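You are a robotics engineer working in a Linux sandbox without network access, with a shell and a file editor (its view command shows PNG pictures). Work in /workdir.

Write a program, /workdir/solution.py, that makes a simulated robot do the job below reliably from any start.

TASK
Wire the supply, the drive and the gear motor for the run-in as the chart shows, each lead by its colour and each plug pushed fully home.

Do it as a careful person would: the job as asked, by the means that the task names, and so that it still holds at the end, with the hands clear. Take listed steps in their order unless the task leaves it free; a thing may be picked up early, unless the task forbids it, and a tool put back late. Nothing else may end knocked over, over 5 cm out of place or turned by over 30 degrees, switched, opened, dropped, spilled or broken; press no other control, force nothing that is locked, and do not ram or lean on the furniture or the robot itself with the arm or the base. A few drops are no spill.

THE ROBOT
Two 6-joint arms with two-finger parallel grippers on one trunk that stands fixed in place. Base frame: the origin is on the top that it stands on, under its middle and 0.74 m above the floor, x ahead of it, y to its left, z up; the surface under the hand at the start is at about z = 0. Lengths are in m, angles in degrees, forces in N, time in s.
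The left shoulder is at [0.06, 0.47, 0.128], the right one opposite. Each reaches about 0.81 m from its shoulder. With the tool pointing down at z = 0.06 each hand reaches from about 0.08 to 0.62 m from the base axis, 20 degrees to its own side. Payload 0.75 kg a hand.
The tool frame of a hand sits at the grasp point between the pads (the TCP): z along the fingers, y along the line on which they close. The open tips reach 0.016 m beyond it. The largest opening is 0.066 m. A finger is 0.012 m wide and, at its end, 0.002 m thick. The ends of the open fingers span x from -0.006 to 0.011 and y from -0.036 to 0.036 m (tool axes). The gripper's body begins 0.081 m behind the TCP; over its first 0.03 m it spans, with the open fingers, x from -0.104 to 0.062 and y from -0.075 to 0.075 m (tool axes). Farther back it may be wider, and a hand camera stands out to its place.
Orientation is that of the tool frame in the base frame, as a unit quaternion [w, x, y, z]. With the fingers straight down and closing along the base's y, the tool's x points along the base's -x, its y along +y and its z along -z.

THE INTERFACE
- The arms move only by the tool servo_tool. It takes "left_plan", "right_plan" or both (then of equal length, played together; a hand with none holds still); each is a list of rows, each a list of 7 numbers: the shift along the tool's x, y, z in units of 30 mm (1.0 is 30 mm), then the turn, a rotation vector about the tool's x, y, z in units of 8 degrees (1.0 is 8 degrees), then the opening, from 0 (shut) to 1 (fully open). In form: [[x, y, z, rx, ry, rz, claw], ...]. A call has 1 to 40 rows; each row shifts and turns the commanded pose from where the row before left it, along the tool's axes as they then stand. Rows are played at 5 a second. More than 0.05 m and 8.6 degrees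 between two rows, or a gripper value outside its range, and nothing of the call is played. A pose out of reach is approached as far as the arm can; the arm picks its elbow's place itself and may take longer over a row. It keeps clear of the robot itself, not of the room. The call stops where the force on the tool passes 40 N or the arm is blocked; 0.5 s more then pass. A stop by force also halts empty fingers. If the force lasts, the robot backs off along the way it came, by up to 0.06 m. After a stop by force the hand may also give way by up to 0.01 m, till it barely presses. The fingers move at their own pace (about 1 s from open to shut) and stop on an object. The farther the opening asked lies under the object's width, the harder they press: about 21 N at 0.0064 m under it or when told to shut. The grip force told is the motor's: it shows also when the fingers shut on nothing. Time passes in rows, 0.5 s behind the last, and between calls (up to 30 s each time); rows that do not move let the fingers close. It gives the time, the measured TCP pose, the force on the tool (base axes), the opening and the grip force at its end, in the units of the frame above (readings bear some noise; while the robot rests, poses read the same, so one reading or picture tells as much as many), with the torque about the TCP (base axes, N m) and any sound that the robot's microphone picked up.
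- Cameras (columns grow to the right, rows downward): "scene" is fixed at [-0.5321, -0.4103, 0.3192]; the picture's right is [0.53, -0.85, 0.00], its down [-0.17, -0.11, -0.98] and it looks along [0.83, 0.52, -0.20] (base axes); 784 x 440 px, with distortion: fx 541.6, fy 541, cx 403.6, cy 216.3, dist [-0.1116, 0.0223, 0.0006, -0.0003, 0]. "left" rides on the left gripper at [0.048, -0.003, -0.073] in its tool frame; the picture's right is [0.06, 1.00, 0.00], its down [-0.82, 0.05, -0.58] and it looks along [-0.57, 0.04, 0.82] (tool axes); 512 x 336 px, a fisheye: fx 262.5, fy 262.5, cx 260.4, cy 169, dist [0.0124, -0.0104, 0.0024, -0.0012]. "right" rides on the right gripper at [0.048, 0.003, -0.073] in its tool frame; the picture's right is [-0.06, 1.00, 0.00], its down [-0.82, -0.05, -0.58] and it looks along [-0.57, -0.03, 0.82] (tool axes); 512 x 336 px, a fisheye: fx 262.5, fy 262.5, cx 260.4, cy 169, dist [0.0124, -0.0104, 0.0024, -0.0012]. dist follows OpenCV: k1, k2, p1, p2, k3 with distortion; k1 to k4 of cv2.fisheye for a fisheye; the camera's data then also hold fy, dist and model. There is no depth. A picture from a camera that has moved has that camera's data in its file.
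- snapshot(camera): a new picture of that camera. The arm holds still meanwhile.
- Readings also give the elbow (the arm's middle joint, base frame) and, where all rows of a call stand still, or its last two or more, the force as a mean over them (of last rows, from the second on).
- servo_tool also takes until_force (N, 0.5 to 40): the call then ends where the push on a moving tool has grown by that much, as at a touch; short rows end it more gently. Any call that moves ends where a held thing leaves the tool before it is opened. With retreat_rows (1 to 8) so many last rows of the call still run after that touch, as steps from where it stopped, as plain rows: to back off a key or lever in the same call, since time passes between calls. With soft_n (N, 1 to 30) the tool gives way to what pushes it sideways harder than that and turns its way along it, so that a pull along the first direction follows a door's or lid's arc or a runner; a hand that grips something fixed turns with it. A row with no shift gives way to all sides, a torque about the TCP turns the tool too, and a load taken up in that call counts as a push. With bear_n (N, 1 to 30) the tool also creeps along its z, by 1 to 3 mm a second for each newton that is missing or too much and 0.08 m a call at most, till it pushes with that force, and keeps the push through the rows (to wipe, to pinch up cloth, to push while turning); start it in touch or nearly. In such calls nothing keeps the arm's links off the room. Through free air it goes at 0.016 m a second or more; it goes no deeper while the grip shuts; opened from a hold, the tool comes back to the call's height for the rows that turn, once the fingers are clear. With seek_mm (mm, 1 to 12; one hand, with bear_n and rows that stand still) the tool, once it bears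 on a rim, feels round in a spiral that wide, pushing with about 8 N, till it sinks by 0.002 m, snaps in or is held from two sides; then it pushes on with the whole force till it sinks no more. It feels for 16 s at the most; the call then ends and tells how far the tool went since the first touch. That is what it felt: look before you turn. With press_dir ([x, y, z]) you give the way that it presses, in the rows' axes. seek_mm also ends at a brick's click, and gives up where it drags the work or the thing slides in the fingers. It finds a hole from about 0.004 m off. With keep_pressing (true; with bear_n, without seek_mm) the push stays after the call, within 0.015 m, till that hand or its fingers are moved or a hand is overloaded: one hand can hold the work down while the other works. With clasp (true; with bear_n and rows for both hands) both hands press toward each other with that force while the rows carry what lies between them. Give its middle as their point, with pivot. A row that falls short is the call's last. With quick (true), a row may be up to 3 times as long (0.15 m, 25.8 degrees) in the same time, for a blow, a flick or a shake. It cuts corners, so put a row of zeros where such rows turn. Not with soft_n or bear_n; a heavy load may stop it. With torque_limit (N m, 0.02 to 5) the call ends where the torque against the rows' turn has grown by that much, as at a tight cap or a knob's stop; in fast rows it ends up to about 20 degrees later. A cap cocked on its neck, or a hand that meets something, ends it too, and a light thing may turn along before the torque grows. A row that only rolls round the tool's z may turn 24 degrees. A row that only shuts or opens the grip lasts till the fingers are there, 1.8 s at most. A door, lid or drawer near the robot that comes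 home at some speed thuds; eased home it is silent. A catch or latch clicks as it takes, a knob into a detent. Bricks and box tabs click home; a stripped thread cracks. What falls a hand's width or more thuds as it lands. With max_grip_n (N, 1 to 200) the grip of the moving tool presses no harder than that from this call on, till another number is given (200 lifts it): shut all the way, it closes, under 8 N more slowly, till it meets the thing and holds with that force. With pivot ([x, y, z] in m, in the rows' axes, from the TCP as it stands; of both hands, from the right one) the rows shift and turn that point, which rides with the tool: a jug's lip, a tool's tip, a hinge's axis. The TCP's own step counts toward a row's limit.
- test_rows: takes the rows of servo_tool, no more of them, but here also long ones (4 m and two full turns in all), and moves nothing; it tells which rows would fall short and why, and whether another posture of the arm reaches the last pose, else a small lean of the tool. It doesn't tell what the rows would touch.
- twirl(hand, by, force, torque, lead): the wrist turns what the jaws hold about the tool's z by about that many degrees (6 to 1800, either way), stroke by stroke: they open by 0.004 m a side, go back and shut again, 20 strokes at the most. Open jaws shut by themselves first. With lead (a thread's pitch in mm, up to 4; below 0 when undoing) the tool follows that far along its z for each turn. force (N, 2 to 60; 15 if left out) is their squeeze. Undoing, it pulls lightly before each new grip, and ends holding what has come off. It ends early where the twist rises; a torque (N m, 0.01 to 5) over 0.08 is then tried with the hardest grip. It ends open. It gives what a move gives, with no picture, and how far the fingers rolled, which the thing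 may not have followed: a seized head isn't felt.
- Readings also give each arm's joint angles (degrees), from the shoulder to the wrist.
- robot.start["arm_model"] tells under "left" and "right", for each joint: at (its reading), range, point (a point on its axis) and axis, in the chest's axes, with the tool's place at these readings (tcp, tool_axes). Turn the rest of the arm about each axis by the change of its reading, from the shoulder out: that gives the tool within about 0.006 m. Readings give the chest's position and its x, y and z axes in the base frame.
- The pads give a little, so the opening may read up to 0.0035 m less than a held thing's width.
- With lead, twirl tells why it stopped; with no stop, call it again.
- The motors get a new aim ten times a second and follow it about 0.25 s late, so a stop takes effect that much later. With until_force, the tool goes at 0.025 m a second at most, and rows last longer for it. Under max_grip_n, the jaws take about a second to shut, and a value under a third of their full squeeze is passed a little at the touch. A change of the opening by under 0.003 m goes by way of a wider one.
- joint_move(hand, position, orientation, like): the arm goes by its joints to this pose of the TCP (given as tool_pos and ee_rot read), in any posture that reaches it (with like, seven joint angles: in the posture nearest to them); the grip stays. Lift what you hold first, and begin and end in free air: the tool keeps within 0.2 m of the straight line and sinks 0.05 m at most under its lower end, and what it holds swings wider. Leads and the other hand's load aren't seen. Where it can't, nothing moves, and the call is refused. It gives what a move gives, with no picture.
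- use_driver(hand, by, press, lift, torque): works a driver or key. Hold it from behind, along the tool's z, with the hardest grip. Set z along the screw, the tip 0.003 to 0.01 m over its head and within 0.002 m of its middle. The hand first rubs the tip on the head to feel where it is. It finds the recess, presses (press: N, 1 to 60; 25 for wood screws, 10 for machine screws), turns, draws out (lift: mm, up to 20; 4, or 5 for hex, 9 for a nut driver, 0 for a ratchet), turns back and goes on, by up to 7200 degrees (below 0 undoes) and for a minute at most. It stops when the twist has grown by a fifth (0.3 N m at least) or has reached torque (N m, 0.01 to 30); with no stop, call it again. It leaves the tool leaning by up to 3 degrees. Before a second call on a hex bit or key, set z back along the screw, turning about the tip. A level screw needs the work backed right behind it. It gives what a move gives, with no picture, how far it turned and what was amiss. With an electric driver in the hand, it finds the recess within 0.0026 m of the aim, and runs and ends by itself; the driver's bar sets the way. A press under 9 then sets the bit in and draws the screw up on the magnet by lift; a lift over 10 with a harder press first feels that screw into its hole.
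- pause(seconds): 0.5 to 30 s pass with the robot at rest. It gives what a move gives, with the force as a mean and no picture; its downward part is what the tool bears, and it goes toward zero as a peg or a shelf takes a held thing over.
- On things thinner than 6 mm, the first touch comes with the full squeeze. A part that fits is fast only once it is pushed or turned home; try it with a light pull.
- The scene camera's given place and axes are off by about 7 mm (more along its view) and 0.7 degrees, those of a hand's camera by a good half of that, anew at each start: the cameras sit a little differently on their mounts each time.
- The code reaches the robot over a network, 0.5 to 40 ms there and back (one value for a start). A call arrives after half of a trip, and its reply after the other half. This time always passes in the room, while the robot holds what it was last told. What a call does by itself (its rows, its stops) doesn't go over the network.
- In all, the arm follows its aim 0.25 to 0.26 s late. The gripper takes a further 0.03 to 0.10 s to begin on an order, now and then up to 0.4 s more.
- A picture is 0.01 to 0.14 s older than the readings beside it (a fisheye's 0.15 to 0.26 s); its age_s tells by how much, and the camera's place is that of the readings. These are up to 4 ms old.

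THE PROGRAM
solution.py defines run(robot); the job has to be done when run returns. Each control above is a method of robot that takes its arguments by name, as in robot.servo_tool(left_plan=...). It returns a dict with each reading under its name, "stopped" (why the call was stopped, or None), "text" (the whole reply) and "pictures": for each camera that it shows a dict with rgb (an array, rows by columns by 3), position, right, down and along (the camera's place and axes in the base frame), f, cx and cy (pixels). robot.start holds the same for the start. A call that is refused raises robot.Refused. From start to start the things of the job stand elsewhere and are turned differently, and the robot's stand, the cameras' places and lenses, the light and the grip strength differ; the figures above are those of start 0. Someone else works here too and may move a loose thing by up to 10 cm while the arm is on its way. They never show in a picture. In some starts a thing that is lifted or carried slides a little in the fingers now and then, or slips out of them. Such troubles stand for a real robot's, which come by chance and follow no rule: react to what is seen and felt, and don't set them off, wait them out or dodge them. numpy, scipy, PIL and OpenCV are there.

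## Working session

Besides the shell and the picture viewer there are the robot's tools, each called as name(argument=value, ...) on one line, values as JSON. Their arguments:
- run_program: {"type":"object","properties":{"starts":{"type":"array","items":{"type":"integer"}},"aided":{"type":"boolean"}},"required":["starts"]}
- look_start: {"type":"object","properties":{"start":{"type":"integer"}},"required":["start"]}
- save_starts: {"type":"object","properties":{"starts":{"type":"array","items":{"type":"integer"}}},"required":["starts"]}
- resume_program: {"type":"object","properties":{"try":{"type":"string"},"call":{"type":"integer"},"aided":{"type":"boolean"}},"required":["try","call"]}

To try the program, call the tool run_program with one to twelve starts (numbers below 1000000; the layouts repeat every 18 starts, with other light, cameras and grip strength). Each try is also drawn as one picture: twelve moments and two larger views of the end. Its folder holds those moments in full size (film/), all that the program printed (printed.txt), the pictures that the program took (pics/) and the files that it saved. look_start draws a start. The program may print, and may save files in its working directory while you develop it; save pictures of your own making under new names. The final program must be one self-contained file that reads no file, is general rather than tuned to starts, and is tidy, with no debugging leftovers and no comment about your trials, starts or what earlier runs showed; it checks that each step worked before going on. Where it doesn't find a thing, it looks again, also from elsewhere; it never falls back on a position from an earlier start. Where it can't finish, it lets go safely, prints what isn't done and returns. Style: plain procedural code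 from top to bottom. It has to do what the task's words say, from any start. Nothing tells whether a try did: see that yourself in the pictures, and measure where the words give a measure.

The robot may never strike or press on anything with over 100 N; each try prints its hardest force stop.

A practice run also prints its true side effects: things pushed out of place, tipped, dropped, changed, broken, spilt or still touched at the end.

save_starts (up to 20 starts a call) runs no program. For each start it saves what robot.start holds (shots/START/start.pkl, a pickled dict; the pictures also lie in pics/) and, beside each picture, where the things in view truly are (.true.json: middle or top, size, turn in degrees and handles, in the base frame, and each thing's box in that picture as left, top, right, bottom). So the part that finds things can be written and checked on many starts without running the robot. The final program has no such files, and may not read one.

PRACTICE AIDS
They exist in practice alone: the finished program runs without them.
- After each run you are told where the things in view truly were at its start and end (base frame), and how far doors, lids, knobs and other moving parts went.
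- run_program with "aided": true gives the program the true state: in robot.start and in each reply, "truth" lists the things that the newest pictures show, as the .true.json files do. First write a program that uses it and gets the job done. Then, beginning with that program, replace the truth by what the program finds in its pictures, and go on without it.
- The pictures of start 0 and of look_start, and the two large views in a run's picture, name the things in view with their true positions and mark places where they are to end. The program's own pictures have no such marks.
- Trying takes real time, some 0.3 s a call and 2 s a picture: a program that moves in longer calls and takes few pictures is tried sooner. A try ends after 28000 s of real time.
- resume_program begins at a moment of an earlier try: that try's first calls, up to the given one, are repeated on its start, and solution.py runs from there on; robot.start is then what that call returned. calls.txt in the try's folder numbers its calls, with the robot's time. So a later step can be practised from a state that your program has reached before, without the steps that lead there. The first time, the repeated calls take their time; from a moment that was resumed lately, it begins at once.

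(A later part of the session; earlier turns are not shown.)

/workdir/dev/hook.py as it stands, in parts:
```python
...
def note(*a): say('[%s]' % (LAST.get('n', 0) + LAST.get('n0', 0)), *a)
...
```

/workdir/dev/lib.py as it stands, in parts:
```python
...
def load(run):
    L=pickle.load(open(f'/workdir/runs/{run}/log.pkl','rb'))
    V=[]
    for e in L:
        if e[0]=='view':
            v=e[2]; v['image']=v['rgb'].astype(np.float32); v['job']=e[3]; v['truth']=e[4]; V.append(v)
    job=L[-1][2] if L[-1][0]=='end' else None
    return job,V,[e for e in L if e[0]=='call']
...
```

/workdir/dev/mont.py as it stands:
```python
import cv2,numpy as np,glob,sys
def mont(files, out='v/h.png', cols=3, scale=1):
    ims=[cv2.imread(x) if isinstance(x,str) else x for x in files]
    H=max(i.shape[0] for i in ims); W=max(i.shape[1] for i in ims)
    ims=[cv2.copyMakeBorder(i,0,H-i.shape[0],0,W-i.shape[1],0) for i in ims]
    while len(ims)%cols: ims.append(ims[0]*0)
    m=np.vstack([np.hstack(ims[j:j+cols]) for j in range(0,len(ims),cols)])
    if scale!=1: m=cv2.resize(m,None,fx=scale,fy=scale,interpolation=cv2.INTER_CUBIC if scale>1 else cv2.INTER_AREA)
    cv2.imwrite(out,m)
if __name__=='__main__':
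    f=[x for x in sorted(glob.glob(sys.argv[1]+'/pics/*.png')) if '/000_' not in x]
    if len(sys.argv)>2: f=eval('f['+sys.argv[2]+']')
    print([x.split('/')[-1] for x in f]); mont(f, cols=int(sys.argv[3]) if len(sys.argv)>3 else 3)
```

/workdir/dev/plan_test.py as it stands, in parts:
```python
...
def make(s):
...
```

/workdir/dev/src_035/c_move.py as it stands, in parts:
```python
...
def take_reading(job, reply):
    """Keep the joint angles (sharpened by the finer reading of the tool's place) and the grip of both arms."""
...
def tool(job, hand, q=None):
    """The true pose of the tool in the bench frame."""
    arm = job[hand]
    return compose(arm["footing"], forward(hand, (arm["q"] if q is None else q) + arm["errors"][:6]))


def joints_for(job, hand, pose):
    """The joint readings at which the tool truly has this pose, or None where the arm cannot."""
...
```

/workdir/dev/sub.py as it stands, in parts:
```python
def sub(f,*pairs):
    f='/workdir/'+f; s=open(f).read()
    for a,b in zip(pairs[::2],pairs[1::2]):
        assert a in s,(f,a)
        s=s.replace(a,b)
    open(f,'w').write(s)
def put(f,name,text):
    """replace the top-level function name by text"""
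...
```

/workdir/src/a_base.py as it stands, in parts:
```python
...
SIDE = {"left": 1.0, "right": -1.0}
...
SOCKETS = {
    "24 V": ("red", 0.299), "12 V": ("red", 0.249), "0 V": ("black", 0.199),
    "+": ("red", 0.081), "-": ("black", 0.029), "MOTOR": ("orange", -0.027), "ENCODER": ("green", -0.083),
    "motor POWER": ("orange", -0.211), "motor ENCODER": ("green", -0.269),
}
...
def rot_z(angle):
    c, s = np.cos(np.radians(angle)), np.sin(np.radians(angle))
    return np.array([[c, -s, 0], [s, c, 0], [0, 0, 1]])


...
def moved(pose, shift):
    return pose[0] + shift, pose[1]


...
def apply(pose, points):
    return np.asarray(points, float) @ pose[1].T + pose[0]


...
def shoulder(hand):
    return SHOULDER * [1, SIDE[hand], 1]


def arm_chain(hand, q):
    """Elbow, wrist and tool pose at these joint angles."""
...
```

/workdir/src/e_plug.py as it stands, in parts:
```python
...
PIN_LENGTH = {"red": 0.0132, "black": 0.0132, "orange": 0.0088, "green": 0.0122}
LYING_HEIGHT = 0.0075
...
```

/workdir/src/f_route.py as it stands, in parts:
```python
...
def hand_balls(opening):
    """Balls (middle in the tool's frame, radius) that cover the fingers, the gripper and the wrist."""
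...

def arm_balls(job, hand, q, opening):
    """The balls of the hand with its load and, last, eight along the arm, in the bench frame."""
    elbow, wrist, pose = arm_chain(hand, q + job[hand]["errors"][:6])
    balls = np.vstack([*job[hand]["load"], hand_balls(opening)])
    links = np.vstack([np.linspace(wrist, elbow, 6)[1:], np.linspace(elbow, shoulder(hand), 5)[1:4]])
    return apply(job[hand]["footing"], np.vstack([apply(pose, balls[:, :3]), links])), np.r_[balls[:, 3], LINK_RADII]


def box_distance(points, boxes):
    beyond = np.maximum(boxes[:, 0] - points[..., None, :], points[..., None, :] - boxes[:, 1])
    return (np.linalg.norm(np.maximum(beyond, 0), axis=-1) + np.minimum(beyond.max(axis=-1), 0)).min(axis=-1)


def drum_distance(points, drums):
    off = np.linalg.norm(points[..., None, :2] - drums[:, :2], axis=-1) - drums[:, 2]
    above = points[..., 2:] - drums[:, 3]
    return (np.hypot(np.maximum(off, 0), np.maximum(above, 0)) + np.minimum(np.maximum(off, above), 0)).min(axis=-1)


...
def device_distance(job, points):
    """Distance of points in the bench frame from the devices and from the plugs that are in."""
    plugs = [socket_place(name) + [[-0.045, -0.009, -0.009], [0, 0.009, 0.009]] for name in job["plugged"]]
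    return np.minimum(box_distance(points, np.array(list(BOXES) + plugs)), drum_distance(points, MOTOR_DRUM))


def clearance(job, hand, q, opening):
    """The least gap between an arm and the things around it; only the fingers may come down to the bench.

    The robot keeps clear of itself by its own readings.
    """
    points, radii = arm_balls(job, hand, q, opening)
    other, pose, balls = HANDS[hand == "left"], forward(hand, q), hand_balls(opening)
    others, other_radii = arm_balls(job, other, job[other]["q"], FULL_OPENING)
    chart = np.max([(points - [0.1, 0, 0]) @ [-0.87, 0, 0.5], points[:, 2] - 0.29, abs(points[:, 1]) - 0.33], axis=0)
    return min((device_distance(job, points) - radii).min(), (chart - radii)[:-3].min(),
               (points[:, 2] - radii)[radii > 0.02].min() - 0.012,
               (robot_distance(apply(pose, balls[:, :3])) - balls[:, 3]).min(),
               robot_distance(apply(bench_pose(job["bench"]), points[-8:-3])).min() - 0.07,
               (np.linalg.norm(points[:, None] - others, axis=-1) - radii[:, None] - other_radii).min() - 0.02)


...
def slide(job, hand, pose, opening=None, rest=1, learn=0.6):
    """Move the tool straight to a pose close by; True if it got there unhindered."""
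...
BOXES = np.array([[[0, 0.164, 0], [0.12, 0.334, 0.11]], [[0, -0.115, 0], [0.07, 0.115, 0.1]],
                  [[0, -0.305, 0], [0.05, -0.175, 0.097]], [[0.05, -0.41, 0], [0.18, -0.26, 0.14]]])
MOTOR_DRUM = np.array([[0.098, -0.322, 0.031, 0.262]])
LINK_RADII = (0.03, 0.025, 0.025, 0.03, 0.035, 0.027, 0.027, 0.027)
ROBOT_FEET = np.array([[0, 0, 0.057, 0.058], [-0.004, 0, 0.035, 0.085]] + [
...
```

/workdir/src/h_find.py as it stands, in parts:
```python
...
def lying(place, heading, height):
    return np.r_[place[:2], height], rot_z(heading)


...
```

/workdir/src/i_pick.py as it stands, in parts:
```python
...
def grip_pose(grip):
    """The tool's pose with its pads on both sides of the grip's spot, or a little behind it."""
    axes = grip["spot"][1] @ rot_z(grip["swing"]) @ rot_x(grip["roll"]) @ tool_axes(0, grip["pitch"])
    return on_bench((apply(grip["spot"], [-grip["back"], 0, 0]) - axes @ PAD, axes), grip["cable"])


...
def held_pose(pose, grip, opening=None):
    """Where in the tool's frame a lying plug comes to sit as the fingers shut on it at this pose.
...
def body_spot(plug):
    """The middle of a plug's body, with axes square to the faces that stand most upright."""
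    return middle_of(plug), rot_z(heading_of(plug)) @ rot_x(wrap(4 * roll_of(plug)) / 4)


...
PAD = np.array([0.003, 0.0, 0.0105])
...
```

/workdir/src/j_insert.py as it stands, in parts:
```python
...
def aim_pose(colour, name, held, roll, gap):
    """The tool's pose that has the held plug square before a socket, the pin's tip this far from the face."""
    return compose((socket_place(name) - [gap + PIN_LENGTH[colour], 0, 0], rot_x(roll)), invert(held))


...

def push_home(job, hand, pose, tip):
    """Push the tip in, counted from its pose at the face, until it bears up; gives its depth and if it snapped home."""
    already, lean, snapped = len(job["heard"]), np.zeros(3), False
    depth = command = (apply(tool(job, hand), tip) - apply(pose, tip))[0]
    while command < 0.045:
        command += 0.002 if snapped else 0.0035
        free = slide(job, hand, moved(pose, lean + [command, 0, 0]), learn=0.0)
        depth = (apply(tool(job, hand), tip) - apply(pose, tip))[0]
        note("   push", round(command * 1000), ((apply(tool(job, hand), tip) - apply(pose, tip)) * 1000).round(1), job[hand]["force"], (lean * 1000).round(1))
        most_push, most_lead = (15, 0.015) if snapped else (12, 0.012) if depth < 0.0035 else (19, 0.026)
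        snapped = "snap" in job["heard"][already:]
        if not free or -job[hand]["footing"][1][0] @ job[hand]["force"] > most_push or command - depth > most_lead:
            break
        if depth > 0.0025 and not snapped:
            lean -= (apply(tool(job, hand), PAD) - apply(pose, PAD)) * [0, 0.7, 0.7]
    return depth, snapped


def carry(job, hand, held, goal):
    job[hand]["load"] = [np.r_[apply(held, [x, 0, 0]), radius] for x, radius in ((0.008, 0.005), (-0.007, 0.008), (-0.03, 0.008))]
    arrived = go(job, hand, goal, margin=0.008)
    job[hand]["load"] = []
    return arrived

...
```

View /workdir/runs/036_start11/film.png

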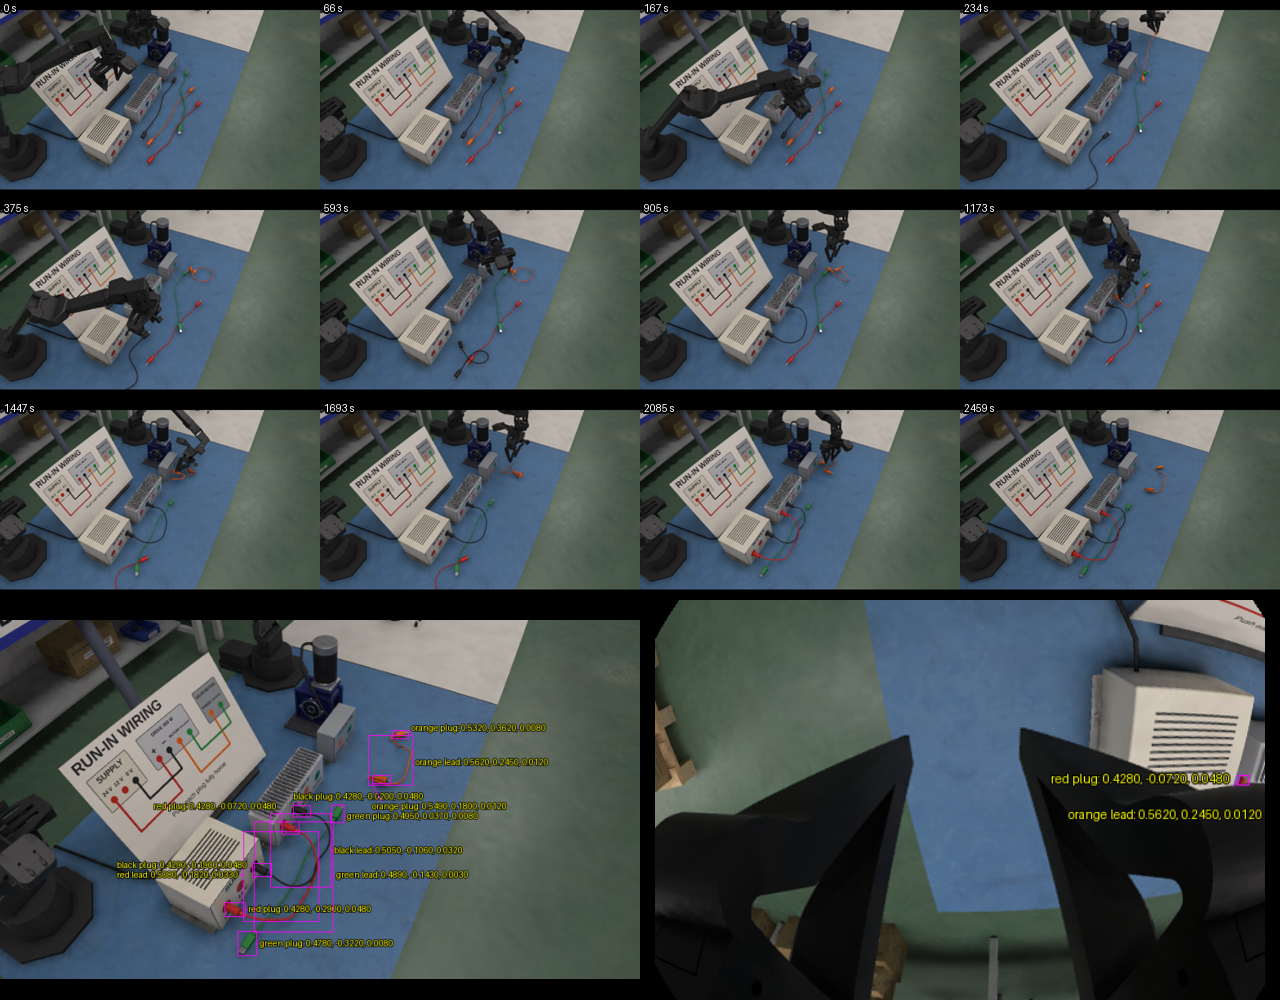

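```bash
cd /workdir; export OMP_NUM_THREADS=1; cat > /tmp/b1.py <<'E'
import sys; sys.path.insert(0,'/workdir/dev')
from lib import *
job,V,C=load('036_start11')
for c in C:
    if c[1] in (1068,1069,1071,1072,1111,1112,1113):
        h='left'
        take_reading(job,c[4]); q=job[h]['q']
        e,w,p=arm_chain(h,q+job[h]['errors'][:6]); f=job[h]['footing']
        e,w,s=apply(f,[e,w,shoulder(h)])
        pts=np.vstack([np.linspace(s,e,40),np.linspace(e,w,40)])
        d=drum_distance(pts,MOTOR_DRUM); b=box_distance(pts,BOXES); k=d.argmin()
        ch=np.max([(pts - [0.1, 0, 0]) @ [-0.87, 0, 0.5], pts[:, 2] - 0.29, abs(pts[:, 1]) - 0.33], axis=0)
        print(c[1],q.round(0),'elbow',e,'wrist',w,'drum %.3f at %d'%(d[k],k),pts[k],'box %.3f'%b.min(),'chart %.3f at %d'%(ch.min(),ch.argmin()),pts[ch.argmin()],'clear %.3f'%clearance(job,h,q,0.04),(c[4]['stopped'] or '')[:70])
for n,(k,t) in enumerate([(v['n'],v.get('truth')) for v in V][:1]): pass
import json,glob
for f in glob.glob('shots/11/pics/*scene*.true.json')[:1]:
    for t in json.load(open(f)): print(t)
E
python3 /tmp/b1.py 2>&1 | cut -c1-330
```

```text
1069 [ 45.  53.  32.   1.  85. -26.] elbow [ 0.16  -0.275  0.263] wrist [-0.057 -0.069  0.291] drum 0.046 at 42 [ 0.149 -0.264  0.265] box 0.091 chart 0.005 at 27 [ 0.221 -0.333  0.222] clear 0.012 stopped in row 6 (left hand): the arm was blocked (forearm on somethin
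1072 [47. 55. 34. -2. 81. -4.] elbow [ 0.164 -0.265  0.255] wrist [-0.046 -0.051  0.264] drum 0.056 at 41 [ 0.159 -0.259  0.255] box 0.088 chart -0.000 at 27 [ 0.224 -0.326  0.216] clear 0.018 stopped in row 10 (left hand): the arm was blocked (upper arm on somet
1111 [ 44.  34.  51.   0.  90. -24.] elbow [ 0.202 -0.316  0.345] wrist [-0.016 -0.111  0.372] drum 0.100 at 48 [ 0.157 -0.274  0.351] box 0.139 chart 0.024 at 29 [ 0.242 -0.354  0.29 ] clear 0.049 
1112 [ 44.  53.  31.   1.  87. -23.] elbow [ 0.159 -0.275  0.263] wrist [-0.058 -0.07   0.296] drum 0.046 at 42 [ 0.148 -0.264  0.264] box 0.091 chart 0.005 at 27 [ 0.221 -0.333  0.222] clear 0.011 stopped in row 8 (left hand): the arm was blocked (forearm on somethin
1113 [ 45.  54.  26.   1.  89. -23.] elbow [ 0.158 -0.273  0.258] wrist [-0.056 -0.07   0.312] drum 0.046 at 41 [ 0.153 -0.267  0.259] box 0.088 chart 0.004 at 27 [ 0.22  -0.331  0.218] clear 0.012 stopped in row 5 (left hand): the arm was blocked (forearm on somethin
time_s
things
```

```bash
cd /workdir; export OMP_NUM_THREADS=1; cat > /tmp/b2.py <<'E'
import sys; sys.path.insert(0,'/workdir/dev')
from lib import *
job,V,C=load('036_start11')
R=[]
for c in C:
    if 'left_plan' in c[3]:
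        h='left'
        take_reading(job,c[4]); q=job[h]['q']
        e,w,p=arm_chain(h,q+job[h]['errors'][:6]); f=job[h]['footing']
        e,w,s=apply(f,[e,w,shoulder(h)])
        pts=np.vstack([np.linspace(s,e,40),np.linspace(e,w,40)])
        d=drum_distance(pts,MOTOR_DRUM); k=d.argmin()
        R.append((d[k],c[1],k,pts[k],e,q.round(0),bool(c[4]['stopped'])))
R.sort(key=lambda r:r[0]); seen=[]
for r in R:
    if all(abs(r[1]-n)>12 for n in seen) or r[-1]:
        seen.append(r[1]); print('%.3f'%r[0],*r[1:])
    if len(seen)>16: break
E
python3 /tmp/b2.py 2>&1 | cut -c1-200; python3 - <<'E'
import json,glob
for f in glob.glob('/workdir/shots/11/pics/*scene*.true.json')[:1]:
    for t in json.load(open(f))['things']: print({k:v for k,v in t.items() if k!='box'})
E
```

```text
0.013 877 48 [ 0.069 -0.316  0.275] [ 0.123 -0.344  0.282] [  28.   49.   48.    7.  105. -151.] False
0.015 150 44 [ 0.119 -0.287  0.273] [ 0.144 -0.305  0.277] [  37.   50.   47.   29.   78. -151.] False
0.016 129 45 [ 0.115 -0.283  0.273] [ 0.145 -0.305  0.279] [  38.   49.   50.   30.   77. -151.] False
0.018 641 60 [ 0.066 -0.297  0.277] [ 0.181 -0.362  0.356] [ 31.  31.  90. -33.  55.  88.] False
0.020 110 46 [ 0.113 -0.28   0.277] [ 0.149 -0.307  0.286] [  38.   48.   53.   30.   76. -153.] False
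0.021 850 50 [ 0.063 -0.311  0.282] [ 0.13  -0.345  0.293] [  28.   46.   52.    6.  102. -152.] False
0.021 723 59 [ 0.056 -0.328  0.279] [ 0.17  -0.379  0.354] [ 25.  31.  89. -33.  51.  91.] False
0.025 825 50 [ 0.067 -0.312  0.287] [ 0.135 -0.347  0.3  ] [  29.   45.   55.    6.   99. -151.] False
0.027 584 54 [ 0.078 -0.282  0.285] [ 0.162 -0.336  0.325] [ 34.  39.  72. -16.  69.  23.] False
0.029 85 60 [ 0.057 -0.3    0.286] [ 0.178 -0.365  0.354] [ 30.  31.  85.  -1.  60. -21.] False
0.029 66 51 [ 0.102 -0.273  0.285] [ 0.165 -0.32   0.316] [ 38.  41.  70. -25.  59. 132.] False
0.030 610 48 [ 0.111 -0.275  0.286] [ 0.158 -0.311  0.302] [  38.   44.   60.   28.   65. -142.] False
0.031 571 54 [ 0.052 -0.338  0.288] [ 0.145 -0.376  0.328] [  23.   38.   74.   16.   73. -101.] False
0.032 500 48 [ 0.114 -0.273  0.287] [ 0.161 -0.31   0.303] [  39.   44.   60.   26.   64. -151.] False
0.033 1093 48 [ 0.112 -0.273  0.289] [ 0.159 -0.31   0.302] [  39.   44.   58.   26.   67. -150.] False
0.034 515 52 [ 0.058 -0.35   0.291] [ 0.139 -0.381  0.324] [ 22.  39.  72.  -1.  66. -21.] False
0.034 912 50 [ 0.062 -0.358  0.29 ] [ 0.131 -0.382  0.315] [  21.   41.   68.   -3.   77. -168.] False
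{'name': 'red lead', 'centre': [0.579, -0.059, 0.003], 'corners': [[0.551, -0.212, 0.008], [0.61, 0.093, 0.008], [0.61, 0.093, 0.008], [0.551, -0.212, 0.008]], 'top_z': 0.008}
{'name': 'red plug', 'centre': [0.546, -0.236, 0.008], 'size': [0.015, 0.015, 0.054], 'yaw': 169.0, 'tilt': 90, 'foot_top_z': [0.0, 0.015]}
{'name': 'red plug', 'centre': [0.615, 0.117, 0.008], 'size': [0.015, 0.015, 0.054], 'yaw': -11.0, 'tilt': 90, 'foot_top_z': [0.0, 0.015]}
{'name': 'black lead', 'centre': [0.456, 0.03, 0.003], 'corners': [[0.465, -0.125, 0.008], [0.465, -0.125, 0.008], [0.447, 0.185, 0.008], [0.447, 0.185, 0.008]], 'top_z': 0.008}
{'name': 'black plug', 'centre': [0.467, -0.149, 0.008], 'size': [0.015, 0.015, 0.054], 'yaw': -177.0, 'tilt': 90, 'foot_top_z': [0.0, 0.015]}
{'name': 'black plug', 'centre': [0.446, 0.21, 0.008], 'size': [0.015, 0.015, 0.054], 'yaw': 3.0, 'tilt': 90, 'foot_top_z': [0.0, 0.015]}
{'name': 'orange lead', 'centre': [0.526, 0.01, 0.003], 'corners': [[0.509, -0.144, 0.008], [0.547, 0.163, 0.008], [0.547, 0.163, 0.008], [0.509, -0.144, 0.008]], 'top_z': 0.008}
{'name': 'orange plug', 'centre': [0.506, -0.166, 0.008], 'size': [0.015, 0.015, 0.05], 'yaw': 172.0, 'tilt': 90, 'foot_top_z': [0.0, 0.015]}
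{'name': 'orange plug', 'centre': [0.551, 0.186, 0.008], 'size': [0.015, 0.015, 0.05], 'yaw': -9.0, 'tilt': 90, 'foot_top_z': [0.0, 0.015]}
{'name': 'green lead', 'centre': [0.534, 0.117, 0.005], 'corners': [[0.587, -0.027, 0.009], [0.587, -0.027, 0.009], [0.488, 0.262, 0.008], [0.488, 0.262, 0.008]], 'top_z': 0.009}
{'name': 'green plug', 'centre': [0.593, -0.05, 0.008], 'size': [0.016, 0.015, 0.053], 'yaw': -164.0, 'tilt': 87, 'foot_top_z': [-0.001, 0.017]}
{'name': 'green plug', 'centre': [0.482, 0.286, 0.008], 'size': [0.016, 0.015, 0.053], 'yaw': 15.0, 'tilt': 90, 'foot_top_z': [0.0, 0.015]}
{'name': 'wiring chart', 'centre': [0.165, -0.08, 0.142], 'size': [0.42, 0.165, 0.284], 'yaw': 87.0, 'tilt': 0, 'foot_top_z': [0.0, 0.284]}
```

```bash
cd /workdir; export OMP_NUM_THREADS=1; cat dev/sub.py; cat /tmp/f13.py; cat /tmp/f14.py; cat dev/plan_test.py
```

```text
def sub(f,*pairs):
    f='/workdir/'+f; s=open(f).read()
    for a,b in zip(pairs[::2],pairs[1::2]):
        assert a in s,(f,a)
        s=s.replace(a,b)
    open(f,'w').write(s)
def put(f,name,text):
    """replace the top-level function name by text"""
    import re
    f='/workdir/'+f; s=open(f).read()
    a=s.index('def %s('%name); m=re.search(r'\n\n\n(?=\S)',s[a:]); b=a+m.start() if m else len(s.rstrip('\n'))
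    text=text.strip('\n')
    s=s[:a]+text+s[b:] if text else s[:a]+s[b+3:]
    open(f,'w').write(s)
import sys; sys.path.insert(0,'/workdir/dev')
from plan_test import *
job=make(11)
for name in SOCKETS:
  if abs(SOCKETS[name][1])>0.09: continue
  colour=SOCKETS[name][0]
  h='right' if SOCKETS[name][1]>0 else 'left'
  print(name,h)
  for pitch,back in ((19,0),(14,0),(8,0.0045),(5,0.007),(2,0.009),(-2,0.011)):
    plug=lying(np.zeros(2),0,LYING_HEIGHT)
    g={"hand":h,"socket":name,"colour":colour,"plug":plug,"spot":(middle_of(plug)-[back,0,0],plug[1]),"cable":False,"back":0,"swing":0,"pitch":pitch,"roll":0,"wound":0,"most turn":999}
    held=held_pose(grip_pose(g),g); out=[]
    for tilt in (-2.5,0,2.5):
        hh=shifted(held,np.array([0,0,0,0,tilt,0])); e=entry_for(job,g,hh,0.003)
        q=e and joints_for(job,h,aim_pose(colour,name,hh,e[0],0))
        out.append('%-32s'%(str(e)+(' %d %d'%(q[2],q[5]) if e else '')))
    print('   p%2d b%d'%(pitch,back*1000),*out)
  print('   check',[(a,round(show_held(b)[1][1]),c,int(d[2])) for a,b,c,d in checking_grips(job,colour,name)][:4])
import sys; sys.path.insert(0,'/workdir/dev')
from plan_test import *
job=make(11)
for c in COLOURS: forget(job,c)
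ys=np.arange(0.04,-0.45,-0.02)
print('        ',' '.join('%3d'%round(y*100) for y in ys))
for heading in (90,60,20):
  print('heading',heading,' (highest q2 among pitches 5/9; r = only with roll 11)')
  for x in (-0.05,-0.07,-0.09,-0.11,-0.14,-0.17):
    row=[]
    for y in ys:
        plug=lying(np.array([x,y])+rot_z(heading)[:2,0]*BODY_LENGTH/2,heading,LYING_HEIGHT); t='  .'
        for roll in (0,11,-11):
            qs=[]
            for pitch in (5,9):
                g={"hand":'left',"colour":'green',"plug":plug,"spot":body_spot(plug),"cable":False,"swing":0,"pitch":pitch,"roll":roll,"back":rear_hold(pitch),"opening":0.031}
                q=within_reach(job,g,grip_pose(g))
                if q is not None: qs.append(q[2])
            if qs: t='%3d'%max(qs) if roll==0 else '  r'; break
        row.append(t)
    print('  x %.2f'%x,' '.join(row))
import sys; sys.path.insert(0,'/workdir/dev')
from lib import *
L=pickle.load(open('/workdir/dev/layouts.pkl','rb'))
def make(s):
    b,P=L[s]; b2=b.copy()
    if s!=11: b2[0]=0.235; b2[2]=0
    job=pickle.load(open('/workdir/runs/021_start1/check35.pkl','rb')); job['expected']={}; job['steps']=0
    for h in HANDS: job[h]['errors']*=0; job[h]['q']=raised_posture(h,np.zeros(6),0.32)
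    assume_bench(job,b2)
    for c in COLOURS:
        forget(job,c); ends=[]
        for p,h in P[c]:
            p=apply(invert(bench_pose(b2)),apply(bench_pose(b),p)); ends.append(p)
        for (p0,h),p,o in zip(P[c],ends,ends[::-1]):
            if rot_z(h)[:,0]@(p-o)<0: h+=180
            job['lying'][c].append((lying(p+rot_z(h)[:,0]*0.014,h,LYING_HEIGHT),0.9))
        draw(job,c,ends)
    return job
def draw(job,c,ends):
    cell=lambda p:tuple(np.round((p[1::-1]-MAP_GRID[0,0,1::-1])/MAP_CELL).astype(int).tolist())
    cv2.line(job['map'][c],cell(ends[0]),cell(ends[1]),1,2)
    for p,_ in job['lying'][c]: cv2.line(job['map'][c],cell(p[0]),cell(apply(p,[-0.03,0,0])),1,7)
if __name__=='__main__':
  carry=lambda job,hand,held,goal: True
  import lib; lib.carry=carry; lib.note=lambda *a: print('        ',*a)
  for s in eval(sys.argv[1]):
    job=make(s); print('--- layout',s)
    for step in range(20):
        if not unfinished(job): break
        colour=min(unfinished(job),key=lambda e:reluctance(job,e))
        in_way=[o for o,a in hindrances(job,colour).items() if a>0.7 and job['setbacks'][o]<2]
        if in_way and len(open_sockets(job,colour))==2: colour=in_way[0]; g=shifting_grip(job,colour); print('   (in way)',end='')
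        else: g=plugging_grip(job,colour) or shifting_grip(job,colour)
        if g is None: print('   NO GRIP',colour); job['setbacks'][colour]+=7; continue
        print('  ',*show_grip(g),'t %.0f'%time.process_time(),flush=True); h=g['hand']
        others=[p for p in free_plugs(job,colour) if p is not g['plug']]
        pose=grip_pose(g)
        if g['socket'] is None:
            rest=resting_pose(job,g,resting_places(job,colour,g['plug']))[1]; plug=g['plug'][0],rot_z(wrap(2*g['swing'])/2)@g['plug'][1]
            new=on_edge(compose(compose(rest,invert(pose)),plug),0); print('         lay',middle_of(new)[:2],round(heading_of(new)))
            if towed_plug(job,colour,g['plug']): others=[trailing_pose(others[0],g['plug'],new)]; print('         towed',middle_of(others[0])[:2],round(heading_of(others[0])))
            forget(job,colour); job['lying'][colour]=[(new,1)]+[(o,1) for o in others]; job['setbacks'][colour]+=1
            if others: draw(job,colour,[new[0],others[0][0]])
        else:
            if others:
                job[h]['q']=joints_for(job,h,backed_off(pose,0.06)); pull_through(job,g,held_pose(pose,g),middle_of(others[0])); job[h]['q']=raised_posture(h,np.zeros(6),0.32)
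                e=job['expected'].pop(colour,None); e=middle_of(dragged(middle_of(others[0]),apply(g['plug'],BEHIND),socket_place(g['socket'])-[0.115,0,0])) if e is None or inner_first(job,colour) else e; sd=np.sign(sum(SOCKETS[n][1] for n in CHART[colour])/2-SOCKETS[g['socket']][1])
            forget(job,colour); job['plugged'].append(g['socket'])
            if others: job['lying'][colour]=[(lying(e+rot_z(sd*85)[:,0]*0.015,sd*85,LYING_HEIGHT),1)]
```

```bash
cd /workdir; export OMP_NUM_THREADS=1; cp -r src dev/src_036; python3 - <<'E'
import sys; sys.path.insert(0,'dev')
from sub import *
put('src/f_route.py','arm_balls','''
def arm_balls(job, hand, q, opening):
    """The balls of the hand with its load, of the broad elbow and, last, eight along the arm, in the bench frame."""
    elbow, wrist, pose = arm_chain(hand, q + job[hand]["errors"][:6])
    balls = np.vstack([*job[hand]["load"], hand_balls(opening)])
    links = np.vstack([np.linspace(wrist, elbow, 6)[1:], np.linspace(elbow, shoulder(hand), 5)[1:4]])
    flanks = [links[k] + side * 0.036 * rot_z(-SIDE[hand] * q[0])[:, 1] for k in (4, 5) for side in (1, -1)]
    points = np.vstack([apply(pose, balls[:, :3]), flanks, links])
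    return apply(job[hand]["footing"], points), np.r_[balls[:, 3], [0.025] * 4, LINK_RADII]
''')
sub('src/f_route.py','(chart - radii)[:-3].min()','(chart - radii)[:-12].min(), (chart - radii)[-8:-3].min()')
put('src/j_insert.py','push_home','''
def push_home(job, hand, pose, tip):
    """Push the tip in, counted from its pose at the face, until it bears up; gives its depth and if it snapped home.

    What the force reads at the first step is the friction of the joints.
    """
    already, lean, snapped, forces = len(job["heard"]), np.zeros(3), False, []
    depth = command = (apply(tool(job, hand), tip) - apply(pose, tip))[0]
    while command < 0.05:
        command += 0.002 if snapped else 0.0035
        free = slide(job, hand, moved(pose, lean + [command, 0, 0]), learn=0.0)
        depth = (apply(tool(job, hand), tip) - apply(pose, tip))[0]
        note("   push", round(command * 1000), ((apply(tool(job, hand), tip) - apply(pose, tip)) * 1000).round(1), job[hand]["force"], (lean * 1000).round(1))
        forces.append(-job[hand]["footing"][1][0] @ job[hand]["force"])
        friction = np.clip(forces[0], 2, 11)
        most_push, most_lead = (13, 0.013) if snapped else (10, 0.011) if depth < 0.0035 else (17, 0.025)
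        snapped = "snap" in job["heard"][already:]
        if not free or forces[-1] > most_push + friction or command - depth > most_lead + 0.0006 * friction:
            break
        if depth > 0.0025 and not snapped:
            lean -= (apply(tool(job, hand), PAD) - apply(pose, PAD)) * [0, 0.7, 0.7]
    return depth, snapped
''')
E
dev/build.sh; python3 /tmp/b1.py 2>&1 | grep -o "^1[0-9]*\|clear [-0-9.]*" | paste - -; timeout 200 python3 /tmp/f13.py; timeout 300 python3 /tmp/f14.py
```

```text
2079 solution.py
1069	clear -0.013
1072	clear -0.004
1111	clear 0.049
1112	clear -0.014
1113	clear -0.013
+ right
   p19 b0 (-30, 0.028, 0.03) 65 -160       (-30, 0.028, 0.03) 61 -160       (-30, 0.028, 0.03) 58 -160      
   p14 b0 (-30, 0.028, 0.03) 71 -161       (-30, 0.028, 0.03) 68 -161       (-30, 0.028, 0.03) 65 -160      
   p 8 b4 (-20, 0.028, 0.03) 67 -149       (-30, 0.028, 0.03) 73 -160       (-30, 0.028, 0.03) 70 -160      
   p 5 b7 (-20, 0.028, 0.03) 70 -148       (-30, 0.028, 0.03) 76 -160       (-30, 0.028, 0.03) 73 -160      
   p 2 b9 (0, 0.028, 0.03) 50 -134         (-20, 0.028, 0.03) 70 -148       (-30, 0.028, 0.03) 76 -160      
   p-2 b11 None                             (0, 0.018, 0.025) 51 -133        (-20, 0.018, 0.025) 71 -147     
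   check [('right', 27, -40, 58), ('right', 27, -40, 59), ('right', 27, -40, 57), ('right', 18, -30, 64)]
- right
   p19 b0 (-40, 0.028, 0.03) 60 -165       (-40, 0.028, 0.03) 57 -164       (-40, 0.028, 0.03) 53 -163      
   p14 b0 (-40, 0.028, 0.03) 67 -166       (-40, 0.028, 0.03) 64 -165       (-40, 0.028, 0.03) 60 -165      
   p 8 b4 (-10, 0.012, 0.01) 35 -135       (-40, 0.028, 0.03) 70 -166       (-40, 0.028, 0.03) 67 -166      
   p 5 b7 (-10, 0.012, 0.01) 39 -134       (-40, 0.028, 0.03) 72 -166       (-40, 0.028, 0.03) 69 -166      
   p 2 b9 None                             (-40, 0.028, 0.03) 75 -166       (-40, 0.028, 0.03) 72 -166      
   p-2 b11 None                             None                             (-30, 0.018, 0.025) 67 -151     
   check [('right', 27, -40, 44), ('right', 27, -40, 46), ('right', 27, -40, 43), ('right', 18, -40, 62)]
MOTOR left
   p19 b0 None                             None                             None                            
   p14 b0 None                             None                             None                            
   p 8 b4 None                             (30, 0.012, 0.01) 66 -155        None                            
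   p 5 b7 None                             (30, 0.018, 0.025) 68 -154       (30, 0.012, 0.01) 65 -155       
   p 2 b9 None                             (30, 0.028, 0.03) 71 -154        (30, 0.018, 0.025) 68 -154      
   p-2 b11 None                             (0, 0.012, 0.01) 34 -131         (30, 0.018, 0.025) 72 -153      
   check [('right', 18, -48, 56), ('right', 18, -48, 56), ('right', 18, -48, 57), ('right', 9, -48, 70)]
ENCODER left
   p19 b0 None                             None                             None                            
   p14 b0 None                             None                             None                            
   p 8 b4 None                             None                             None                            
   p 5 b7 (0, 0.012, 0.01) 53 -136         None                             None                            
   p 2 b9 (0, 0.018, 0.025) 56 -135        (0, 0.012, 0.01) 53 -136         None                            
   p-2 b11 None                             (0, 0.018, 0.025) 58 -135        (0, 0.012, 0.01) 55 -136        
   check []
           4   2   0  -2  -4  -6  -8 -10 -12 -14 -16 -18 -20 -22 -24 -26 -28 -30 -32 -34 -36 -38 -40 -42 -44
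heading 90  (highest q2 among pitches 5/9; r = only with roll 11)
  x -0.05   .   .   .   .   .   .   .   .  73   .   r   r   .   .   r   r   r   r 100 101 102 103 104 104 104
  x -0.07   .   .   .   .   .   .   .   .   .  72   .   .   r   r   r   r   r   r  95  96  97  98  98  99  99
  x -0.09   .   .   .   .   .   .   .   .   r   .  69  71   .  79  82  84  86  88  90  91  92  92  93  93  93
  x -0.11   .   .   .   .   .   .   .   .   .   r   r   .  70  73  76  78  80  82  84  85  86  87  87  87  87
  x -0.14   .   .   .   .   .   .   .   .   .   .   .   r   .   .   r  68  70  72  74  75  76  77  78  78  78
  x -0.17   .   .   .   .   .   .   .   .   .   .   .   .   .   .   r   r  58  61  62  64  65  66  67  67  67
heading 60  (highest q2 among pitches 5/9; r = only with roll 11)
  x -0.05   .   .   .   .   .   .   .  61   .   .   .   .   .   .   .   r  92  94  96  97  99  99 100 100 101
  x -0.07   .   .   .   .   .   .   .   .   .   .  69   .   .  80  82  85  87  89  91  92  93  94  95  95  95
  x -0.09   .   .   .   .   .   .   .   .   r   r   .   r  70  73  76  79  81  83  85  86  87  88  89  89  90
  x -0.11   .   .   .   .   .   .   .   .   .   .   r   .   .   r  70  72  75  77  79  80  81  82  83  83  84
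  x -0.14   .   .   .   .   .   .   .   .   .   .   .   .   r   r   r   r  64  66  68  70  71  72  73  73  74
  x -0.17   .   .   .   .   .   .   .   .   .   .   .   .   .   .   .   r   r   r  56  58  59  60  61  62  62
heading 20  (highest q2 among pitches 5/9; r = only with roll 11)
  x -0.05   .   .   .   .   .   .   .   .   r   r  69  73   r  80  83  86  88  90  92  94  95  96  97  97  98
  x -0.07   .   .   .   .   .   .   .   .   .   r   .   .  71   r  77  80  83  85  87  88  89  91  91  92  92
  x -0.09   .   .   .   .   .   .   .   .   .   .   r   r   r   r  71  74  76  79  81  82  84  85  85  86  86
  x -0.11   .   .   .   .   .   .   .   .   .   .   .   .   r   r   r   r  70  72  74  76  77  78  79  80  80
  x -0.14   .   .   .   .   .   .   .   .   .   .   .   .   .   .   .   r   r  60  63  65  66  68  69  69  70
  x -0.17   .   .   .   .   .   .   .   .   .   .   .   .   .   .   .   .   .   r   r   r  53  55  56  56  57
```

```bash
cd /workdir; export OMP_NUM_THREADS=1; python3 - <<'E'
import sys; sys.path.insert(0,'dev')
from sub import *
put('src/f_route.py','arm_balls','''
def arm_balls(job, hand, q, opening):
    """The balls of the hand with its load, of the elbow's flanks and, last, eight along the arm, in the bench frame."""
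    elbow, wrist, pose = arm_chain(hand, q + job[hand]["errors"][:6])
    balls = np.vstack([*job[hand]["load"], hand_balls(opening)])
    flanks = elbow + np.outer([0.04, -0.04], rot_z(-SIDE[hand] * q[0])[:, 1])
    links = np.vstack([flanks, np.linspace(wrist, elbow, 6)[1:], np.linspace(elbow, shoulder(hand), 5)[1:4]])
    return apply(job[hand]["footing"], np.vstack([apply(pose, balls[:, :3]), links])), np.r_[balls[:, 3], LINK_RADII]
''')
sub('src/f_route.py','(chart - radii)[:-12].min(), (chart - radii)[-8:-3].min()','(chart - radii)[:-3].min()','LINK_RADII = (0.03,','LINK_RADII = (0.019, 0.019, 0.03,')
E
dev/build.sh; python3 /tmp/b1.py 2>&1 | grep -o "^1[0-9]*\|clear [-0-9.]*" | paste - -; timeout 200 python3 /tmp/f13.py | tail -16; timeout 300 python3 /tmp/f14.py | head -8; timeout 400 python3 dev/plan_test.py "[11]"
```

```text
2078 solution.py
1069	clear -0.011
1072	clear -0.002
1111	clear 0.041
1112	clear -0.012
1113	clear -0.011
MOTOR left
   p19 b0 None                             None                             None                            
   p14 b0 None                             None                             None                            
   p 8 b4 None                             (30, 0.012, 0.01) 66 -155        None                            
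   p 5 b7 None                             (30, 0.018, 0.025) 68 -154       (30, 0.012, 0.01) 65 -155       
   p 2 b9 None                             (30, 0.028, 0.03) 71 -154        (30, 0.018, 0.025) 68 -154      
   p-2 b11 None                             (0, 0.012, 0.01) 34 -131         (30, 0.018, 0.025) 72 -153      
   check [('right', 18, -48, 56), ('right', 18, -48, 56), ('right', 18, -48, 57), ('right', 9, -48, 70)]
ENCODER left
   p19 b0 None                             None                             None                            
   p14 b0 None                             None                             None                            
   p 8 b4 None                             None                             None                            
   p 5 b7 (0, 0.018, 0.025) 53 -136        None                             None                            
   p 2 b9 (0, 0.018, 0.025) 56 -135        (0, 0.018, 0.025) 53 -136        None                            
   p-2 b11 None                             (0, 0.018, 0.025) 58 -135        (0, 0.018, 0.025) 55 -136       
   check []
           4   2   0  -2  -4  -6  -8 -10 -12 -14 -16 -18 -20 -22 -24 -26 -28 -30 -32 -34 -36 -38 -40 -42 -44
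heading 90  (highest q2 among pitches 5/9; r = only with roll 11)
  x -0.05   .   .   .   .   .   .   .   .  73   .   r   r   .   .   r   r   r   r 100 101 102 103 104 104 104
  x -0.07   .   .   .   .   .   .   .   .   .  72   .   .   r   r   r   r   r   r  95  96  97  98  98  99  99
  x -0.09   .   .   .   .   .   .   .   .   r   .  69  71   .  79  82  84  86  88  90  91  92  92  93  93  93
  x -0.11   .   .   .   .   .   .   .   .   .   r   r   .  70  73  76  78  80  82  84  85  86  87  87  87  87
  x -0.14   .   .   .   .   .   .   .   .   .   .   .   r   .   .   r  68  70  72  74  75  76  77  78  78  78
  x -0.17   .   .   .   .   .   .   .   .   .   .   .   .   .   .   r   r  58  61  62  64  65  66  67  67  67
--- layout 11
   left orange None body [-0.134 -0.178] -99 s/p/r 180 10 10 open 0.031 cost 1.7 t 3
         lay [-0.03 -0.45] -90
         towed [-0.056 -0.165] 101
   right black None body [-0.05   0.156] 93 s/p/r 0 10 -10 open 0.031 cost 1.3 t 6
         lay [-0.09  0.48] 90
         towed [-0.068  0.196] -83
   left orange MOTOR body [-0.056 -0.165] 101 s/p/r 0 5 -11 open 0.031 cost 3.6 t 8
   left orange None body [-0.062 -0.273] -85 s/p/r -160 -5 -10 open 0.030 cost 11.0 t 18
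         lay [-0.08 -0.21] 30
   left orange motor POWER body [-0.08 -0.21] 30 s/p/r 0 14 5 open 0.024 cost 3.8 t 19
   right black - body [-0.068  0.196] -83 s/p/r 0 19 11 open 0.031 cost 2.6 t 20
   right black 0 V body [-0.098  0.28 ] 85 s/p/r 180 -27 0 open 0.031 cost 2.9 t 29
   right red None body [-0.129  0.243] 79 s/p/r 0 10 0 open 0.031 cost 1.0 t 32
         lay [-0.03  0.51] 90
         towed [-0.093  0.236] -110
   left green None body [-0.065 -0.278] -75 s/p/r 0 10 10 open 0.031 cost 1.4 t 36
         lay [-0.03 -0.54] -60
         towed [-0.107 -0.27 ] 98
   right red + body [-0.093  0.236] -110 s/p/r 0 19 0 open 0.031 cost 1.6 t 37
         pull [-0.093  0.236] to [-0.1    0.081  0.09 ] -78 end [-0.03  0.51] -> [-0.056  0.412] 74
   right red 24 V body [-0.065  0.328] 85 s/p/r 0 19 -11 open 0.031 cost 0.7 t 39
   NO GRIP green
   left green motor ENCODER body [-0.03 -0.54] -60 s/p/r 180 -21 0 open 0.031 cost 2.5 t 57
         pull [-0.03 -0.54] to [-0.1   -0.409  0.09 ] -78 end [-0.107 -0.27 ] -> [-0.107 -0.27 ] 71
   NO GRIP green
```

```bash
cd /workdir; export OMP_NUM_THREADS=1; cat > /tmp/b3.py <<'E'
import sys; sys.path.insert(0,'/workdir/dev')
from plan_test import *
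job=make(11); h='left'
for name in ('ENCODER','MOTOR'):
  colour=SOCKETS[name][0]
  for swing,pitch,back in ((0,14,0),(0,9,0.005),(0,9,0.009),(0,7,0.009),(0,5,0.009),(0,2,0.009),(0,0,0.011),(180,-14,0),(180,-9,0.005),(180,-5,0.009),(180,0,0.011)):
    plug=lying(np.zeros(2),0,LYING_HEIGHT)
    g={"hand":h,"socket":name,"colour":colour,"plug":plug,"spot":body_spot(plug),"cable":False,"back":back,"swing":swing,"pitch":pitch,"roll":0}
    held=held_pose(grip_pose(g),g); out=[]
    for gap,lift in ((-PIN_LENGTH[colour],0),(0.012,0),(0.012,0.01),(0.018,0),(0.018,0.025)):
        q=joints_for(job,h,moved(aim_pose(colour,name,held,0 if colour=='green' else 30,gap),[0,0,lift]))
        if q is None: out.append('      -         '); continue
        P,R=arm_balls(job,h,q,0.024); d=device_distance(job,P)-R; k=d[:-10].argmin(); k2=d[-10:].argmin()
        out.append('h%2d %5.1f a%d %5.1f q%d'%(k,d[k]*1000,k2,d[-10+k2]*1000,q[2]))
    print(name,swing,'p%3d b%2d'%(pitch,back*1000),' | '.join(out))
E
python3 /tmp/b3.py
```

```text
ENCODER 0 p 14 b 0 h 6   5.2 a0  -2.8 q45 | h 6  29.4 a0 -28.0 q30 | h 6  29.4 a0 -28.1 q27 | h 6  35.4 a0 -30.2 q24 |       -         
ENCODER 0 p  9 b 5 h10   6.5 a0  13.4 q50 | h10  30.7 a0 -17.5 q38 | h10  30.8 a0 -17.4 q36 | h10  36.7 a0 -24.4 q35 | h10  39.0 a0 -24.9 q28
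ENCODER 0 p  9 b 9 h10  10.5 a0   8.8 q48 | h10  34.7 a0 -23.3 q36 | h10  34.8 a0 -23.4 q34 | h10  40.7 a0 -26.5 q32 | h10  42.9 a0 -27.1 q24
ENCODER 0 p  7 b 9 h10   9.1 a0  17.2 q51 | h10  33.3 a0 -12.9 q40 | h10  33.3 a0 -12.5 q38 | h10  39.3 a0 -21.6 q37 | h10  41.4 a0 -23.0 q31
ENCODER 0 p  5 b 9 h10   7.6 a0  25.0 q54 | h10  31.8 a0  -2.9 q44 | h10  31.8 a0  -2.1 q42 | h10  37.8 a0 -11.0 q41 | h10  39.9 a0 -11.1 q36
ENCODER 0 p  2 b 9 h10   5.3 a5  35.9 q58 | h11  29.1 a0  10.6 q49 | h10  29.5 a0  12.0 q47 | h11  34.9 a0   3.5 q46 | h10  37.7 a0   5.4 q42
ENCODER 0 p  0 b11 h10   5.8 a5  38.8 q59 | h11  28.7 a0  16.7 q51 | h10  30.0 a0  18.2 q49 | h11  34.5 a0   9.9 q48 | h10  38.1 a0  12.4 q45
ENCODER 180 p-14 b 0 h 1  11.0 a0 -10.7 q42 | h19  30.1 a0 -30.1 q25 | h 1  35.2 a0 -30.0 q21 |       -          |       -         
ENCODER 180 p -9 b 5 h 4  14.4 a0   6.2 q48 | h19  26.4 a0 -24.4 q35 | h19  36.1 a0 -24.4 q33 | h19  28.5 a0 -27.5 q31 | h 3  45.7 a0 -27.9 q23
ENCODER 180 p -5 b 9 h 5  14.6 a0  18.4 q52 | h19  23.2 a0 -11.1 q41 | h19  32.9 a0 -10.6 q39 | h19  25.0 a0 -19.6 q38 | h 4  47.2 a0 -21.0 q32
ENCODER 180 p  0 b11 h 5  11.5 a0  35.4 q57 | h19  19.0 a0   9.9 q48 | h19  28.9 a0  11.2 q47 | h19  20.1 a0   2.6 q46 | h19  44.6 a0   4.5 q42
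MOTOR 0 p 14 b 0 h 6   5.2 a5   7.0 q63 | h 6  26.0 a5  -4.2 q55 | h 6  26.0 a5  -2.1 q54 | h 6  32.0 a5  -6.5 q53 | h 6  32.0 a5  -2.0 q50
MOTOR 0 p  9 b 5 h10   6.5 a5  16.1 q67 | h17  26.8 a5   3.3 q60 | h10  27.3 a5   6.4 q59 | h17  28.3 a5  -0.2 q58 | h10  33.3 a5   7.0 q56
MOTOR 0 p  9 b 9 h10  10.5 a5  13.6 q66 | h17  27.8 a5   1.0 q59 | h10  31.3 a5   3.9 q58 | h17  29.7 a5  -2.4 q57 | h10  37.3 a5   4.3 q54
MOTOR 0 p  7 b 9 h11   8.9 a5  18.4 q68 | h17  25.7 a5   5.5 q61 | h11  29.7 a5   8.7 q61 | h17  27.2 a5   1.9 q59 | h10  35.9 a5   9.5 q57
MOTOR 0 p  5 b 9 h11   6.6 a5  23.2 q70 | h17  23.8 a5  10.2 q64 | h11  27.5 a5  13.6 q63 | h17  24.9 a5   6.5 q62 | h10  34.4 a5  14.6 q60
MOTOR 0 p  2 b 9 h11   3.1 a5  30.1 q73 | h17  21.2 a5  17.1 q67 | h11  24.0 a5  20.7 q67 | h17  21.7 a5  13.4 q66 | h10  32.1 a5  22.0 q63
MOTOR 0 p  0 b11 h11   2.8 a5  33.3 q75 | h17  19.7 a5  20.4 q69 | h11  23.7 a5  24.0 q68 | h16  19.7 a5  16.7 q67 | h10  32.6 a5  25.5 q65
MOTOR 180 p-14 b 0 h 1  11.0 a5   3.0 q61 | h19  16.0 a5  -6.2 q53 | h19  25.4 a5  -5.0 q52 | h19  18.6 a6 -12.5 q50 | h 1  37.8 a6  -7.8 q47
MOTOR 180 p -9 b 5 h19  10.9 a5  11.7 q65 | h19  12.6 a5  -0.6 q58 | h19  22.2 a5   2.1 q57 | h19  14.8 a5  -3.6 q56 | h19  38.3 a5   2.5 q53
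MOTOR 180 p -5 b 9 h19   8.7 a5  18.9 q68 | h19   9.7 a5   6.0 q62 | h19  19.4 a5   9.2 q61 | h19  11.6 a5   2.4 q60 | h19  35.4 a5  10.0 q57
MOTOR 180 p  0 b11 h19   6.0 a5  29.6 q73 | h19   6.1 a5  16.7 q67 | h19  16.0 a5  20.2 q66 | h19   7.0 a5  12.9 q65 | h19  31.5 a5  21.5 q63
```

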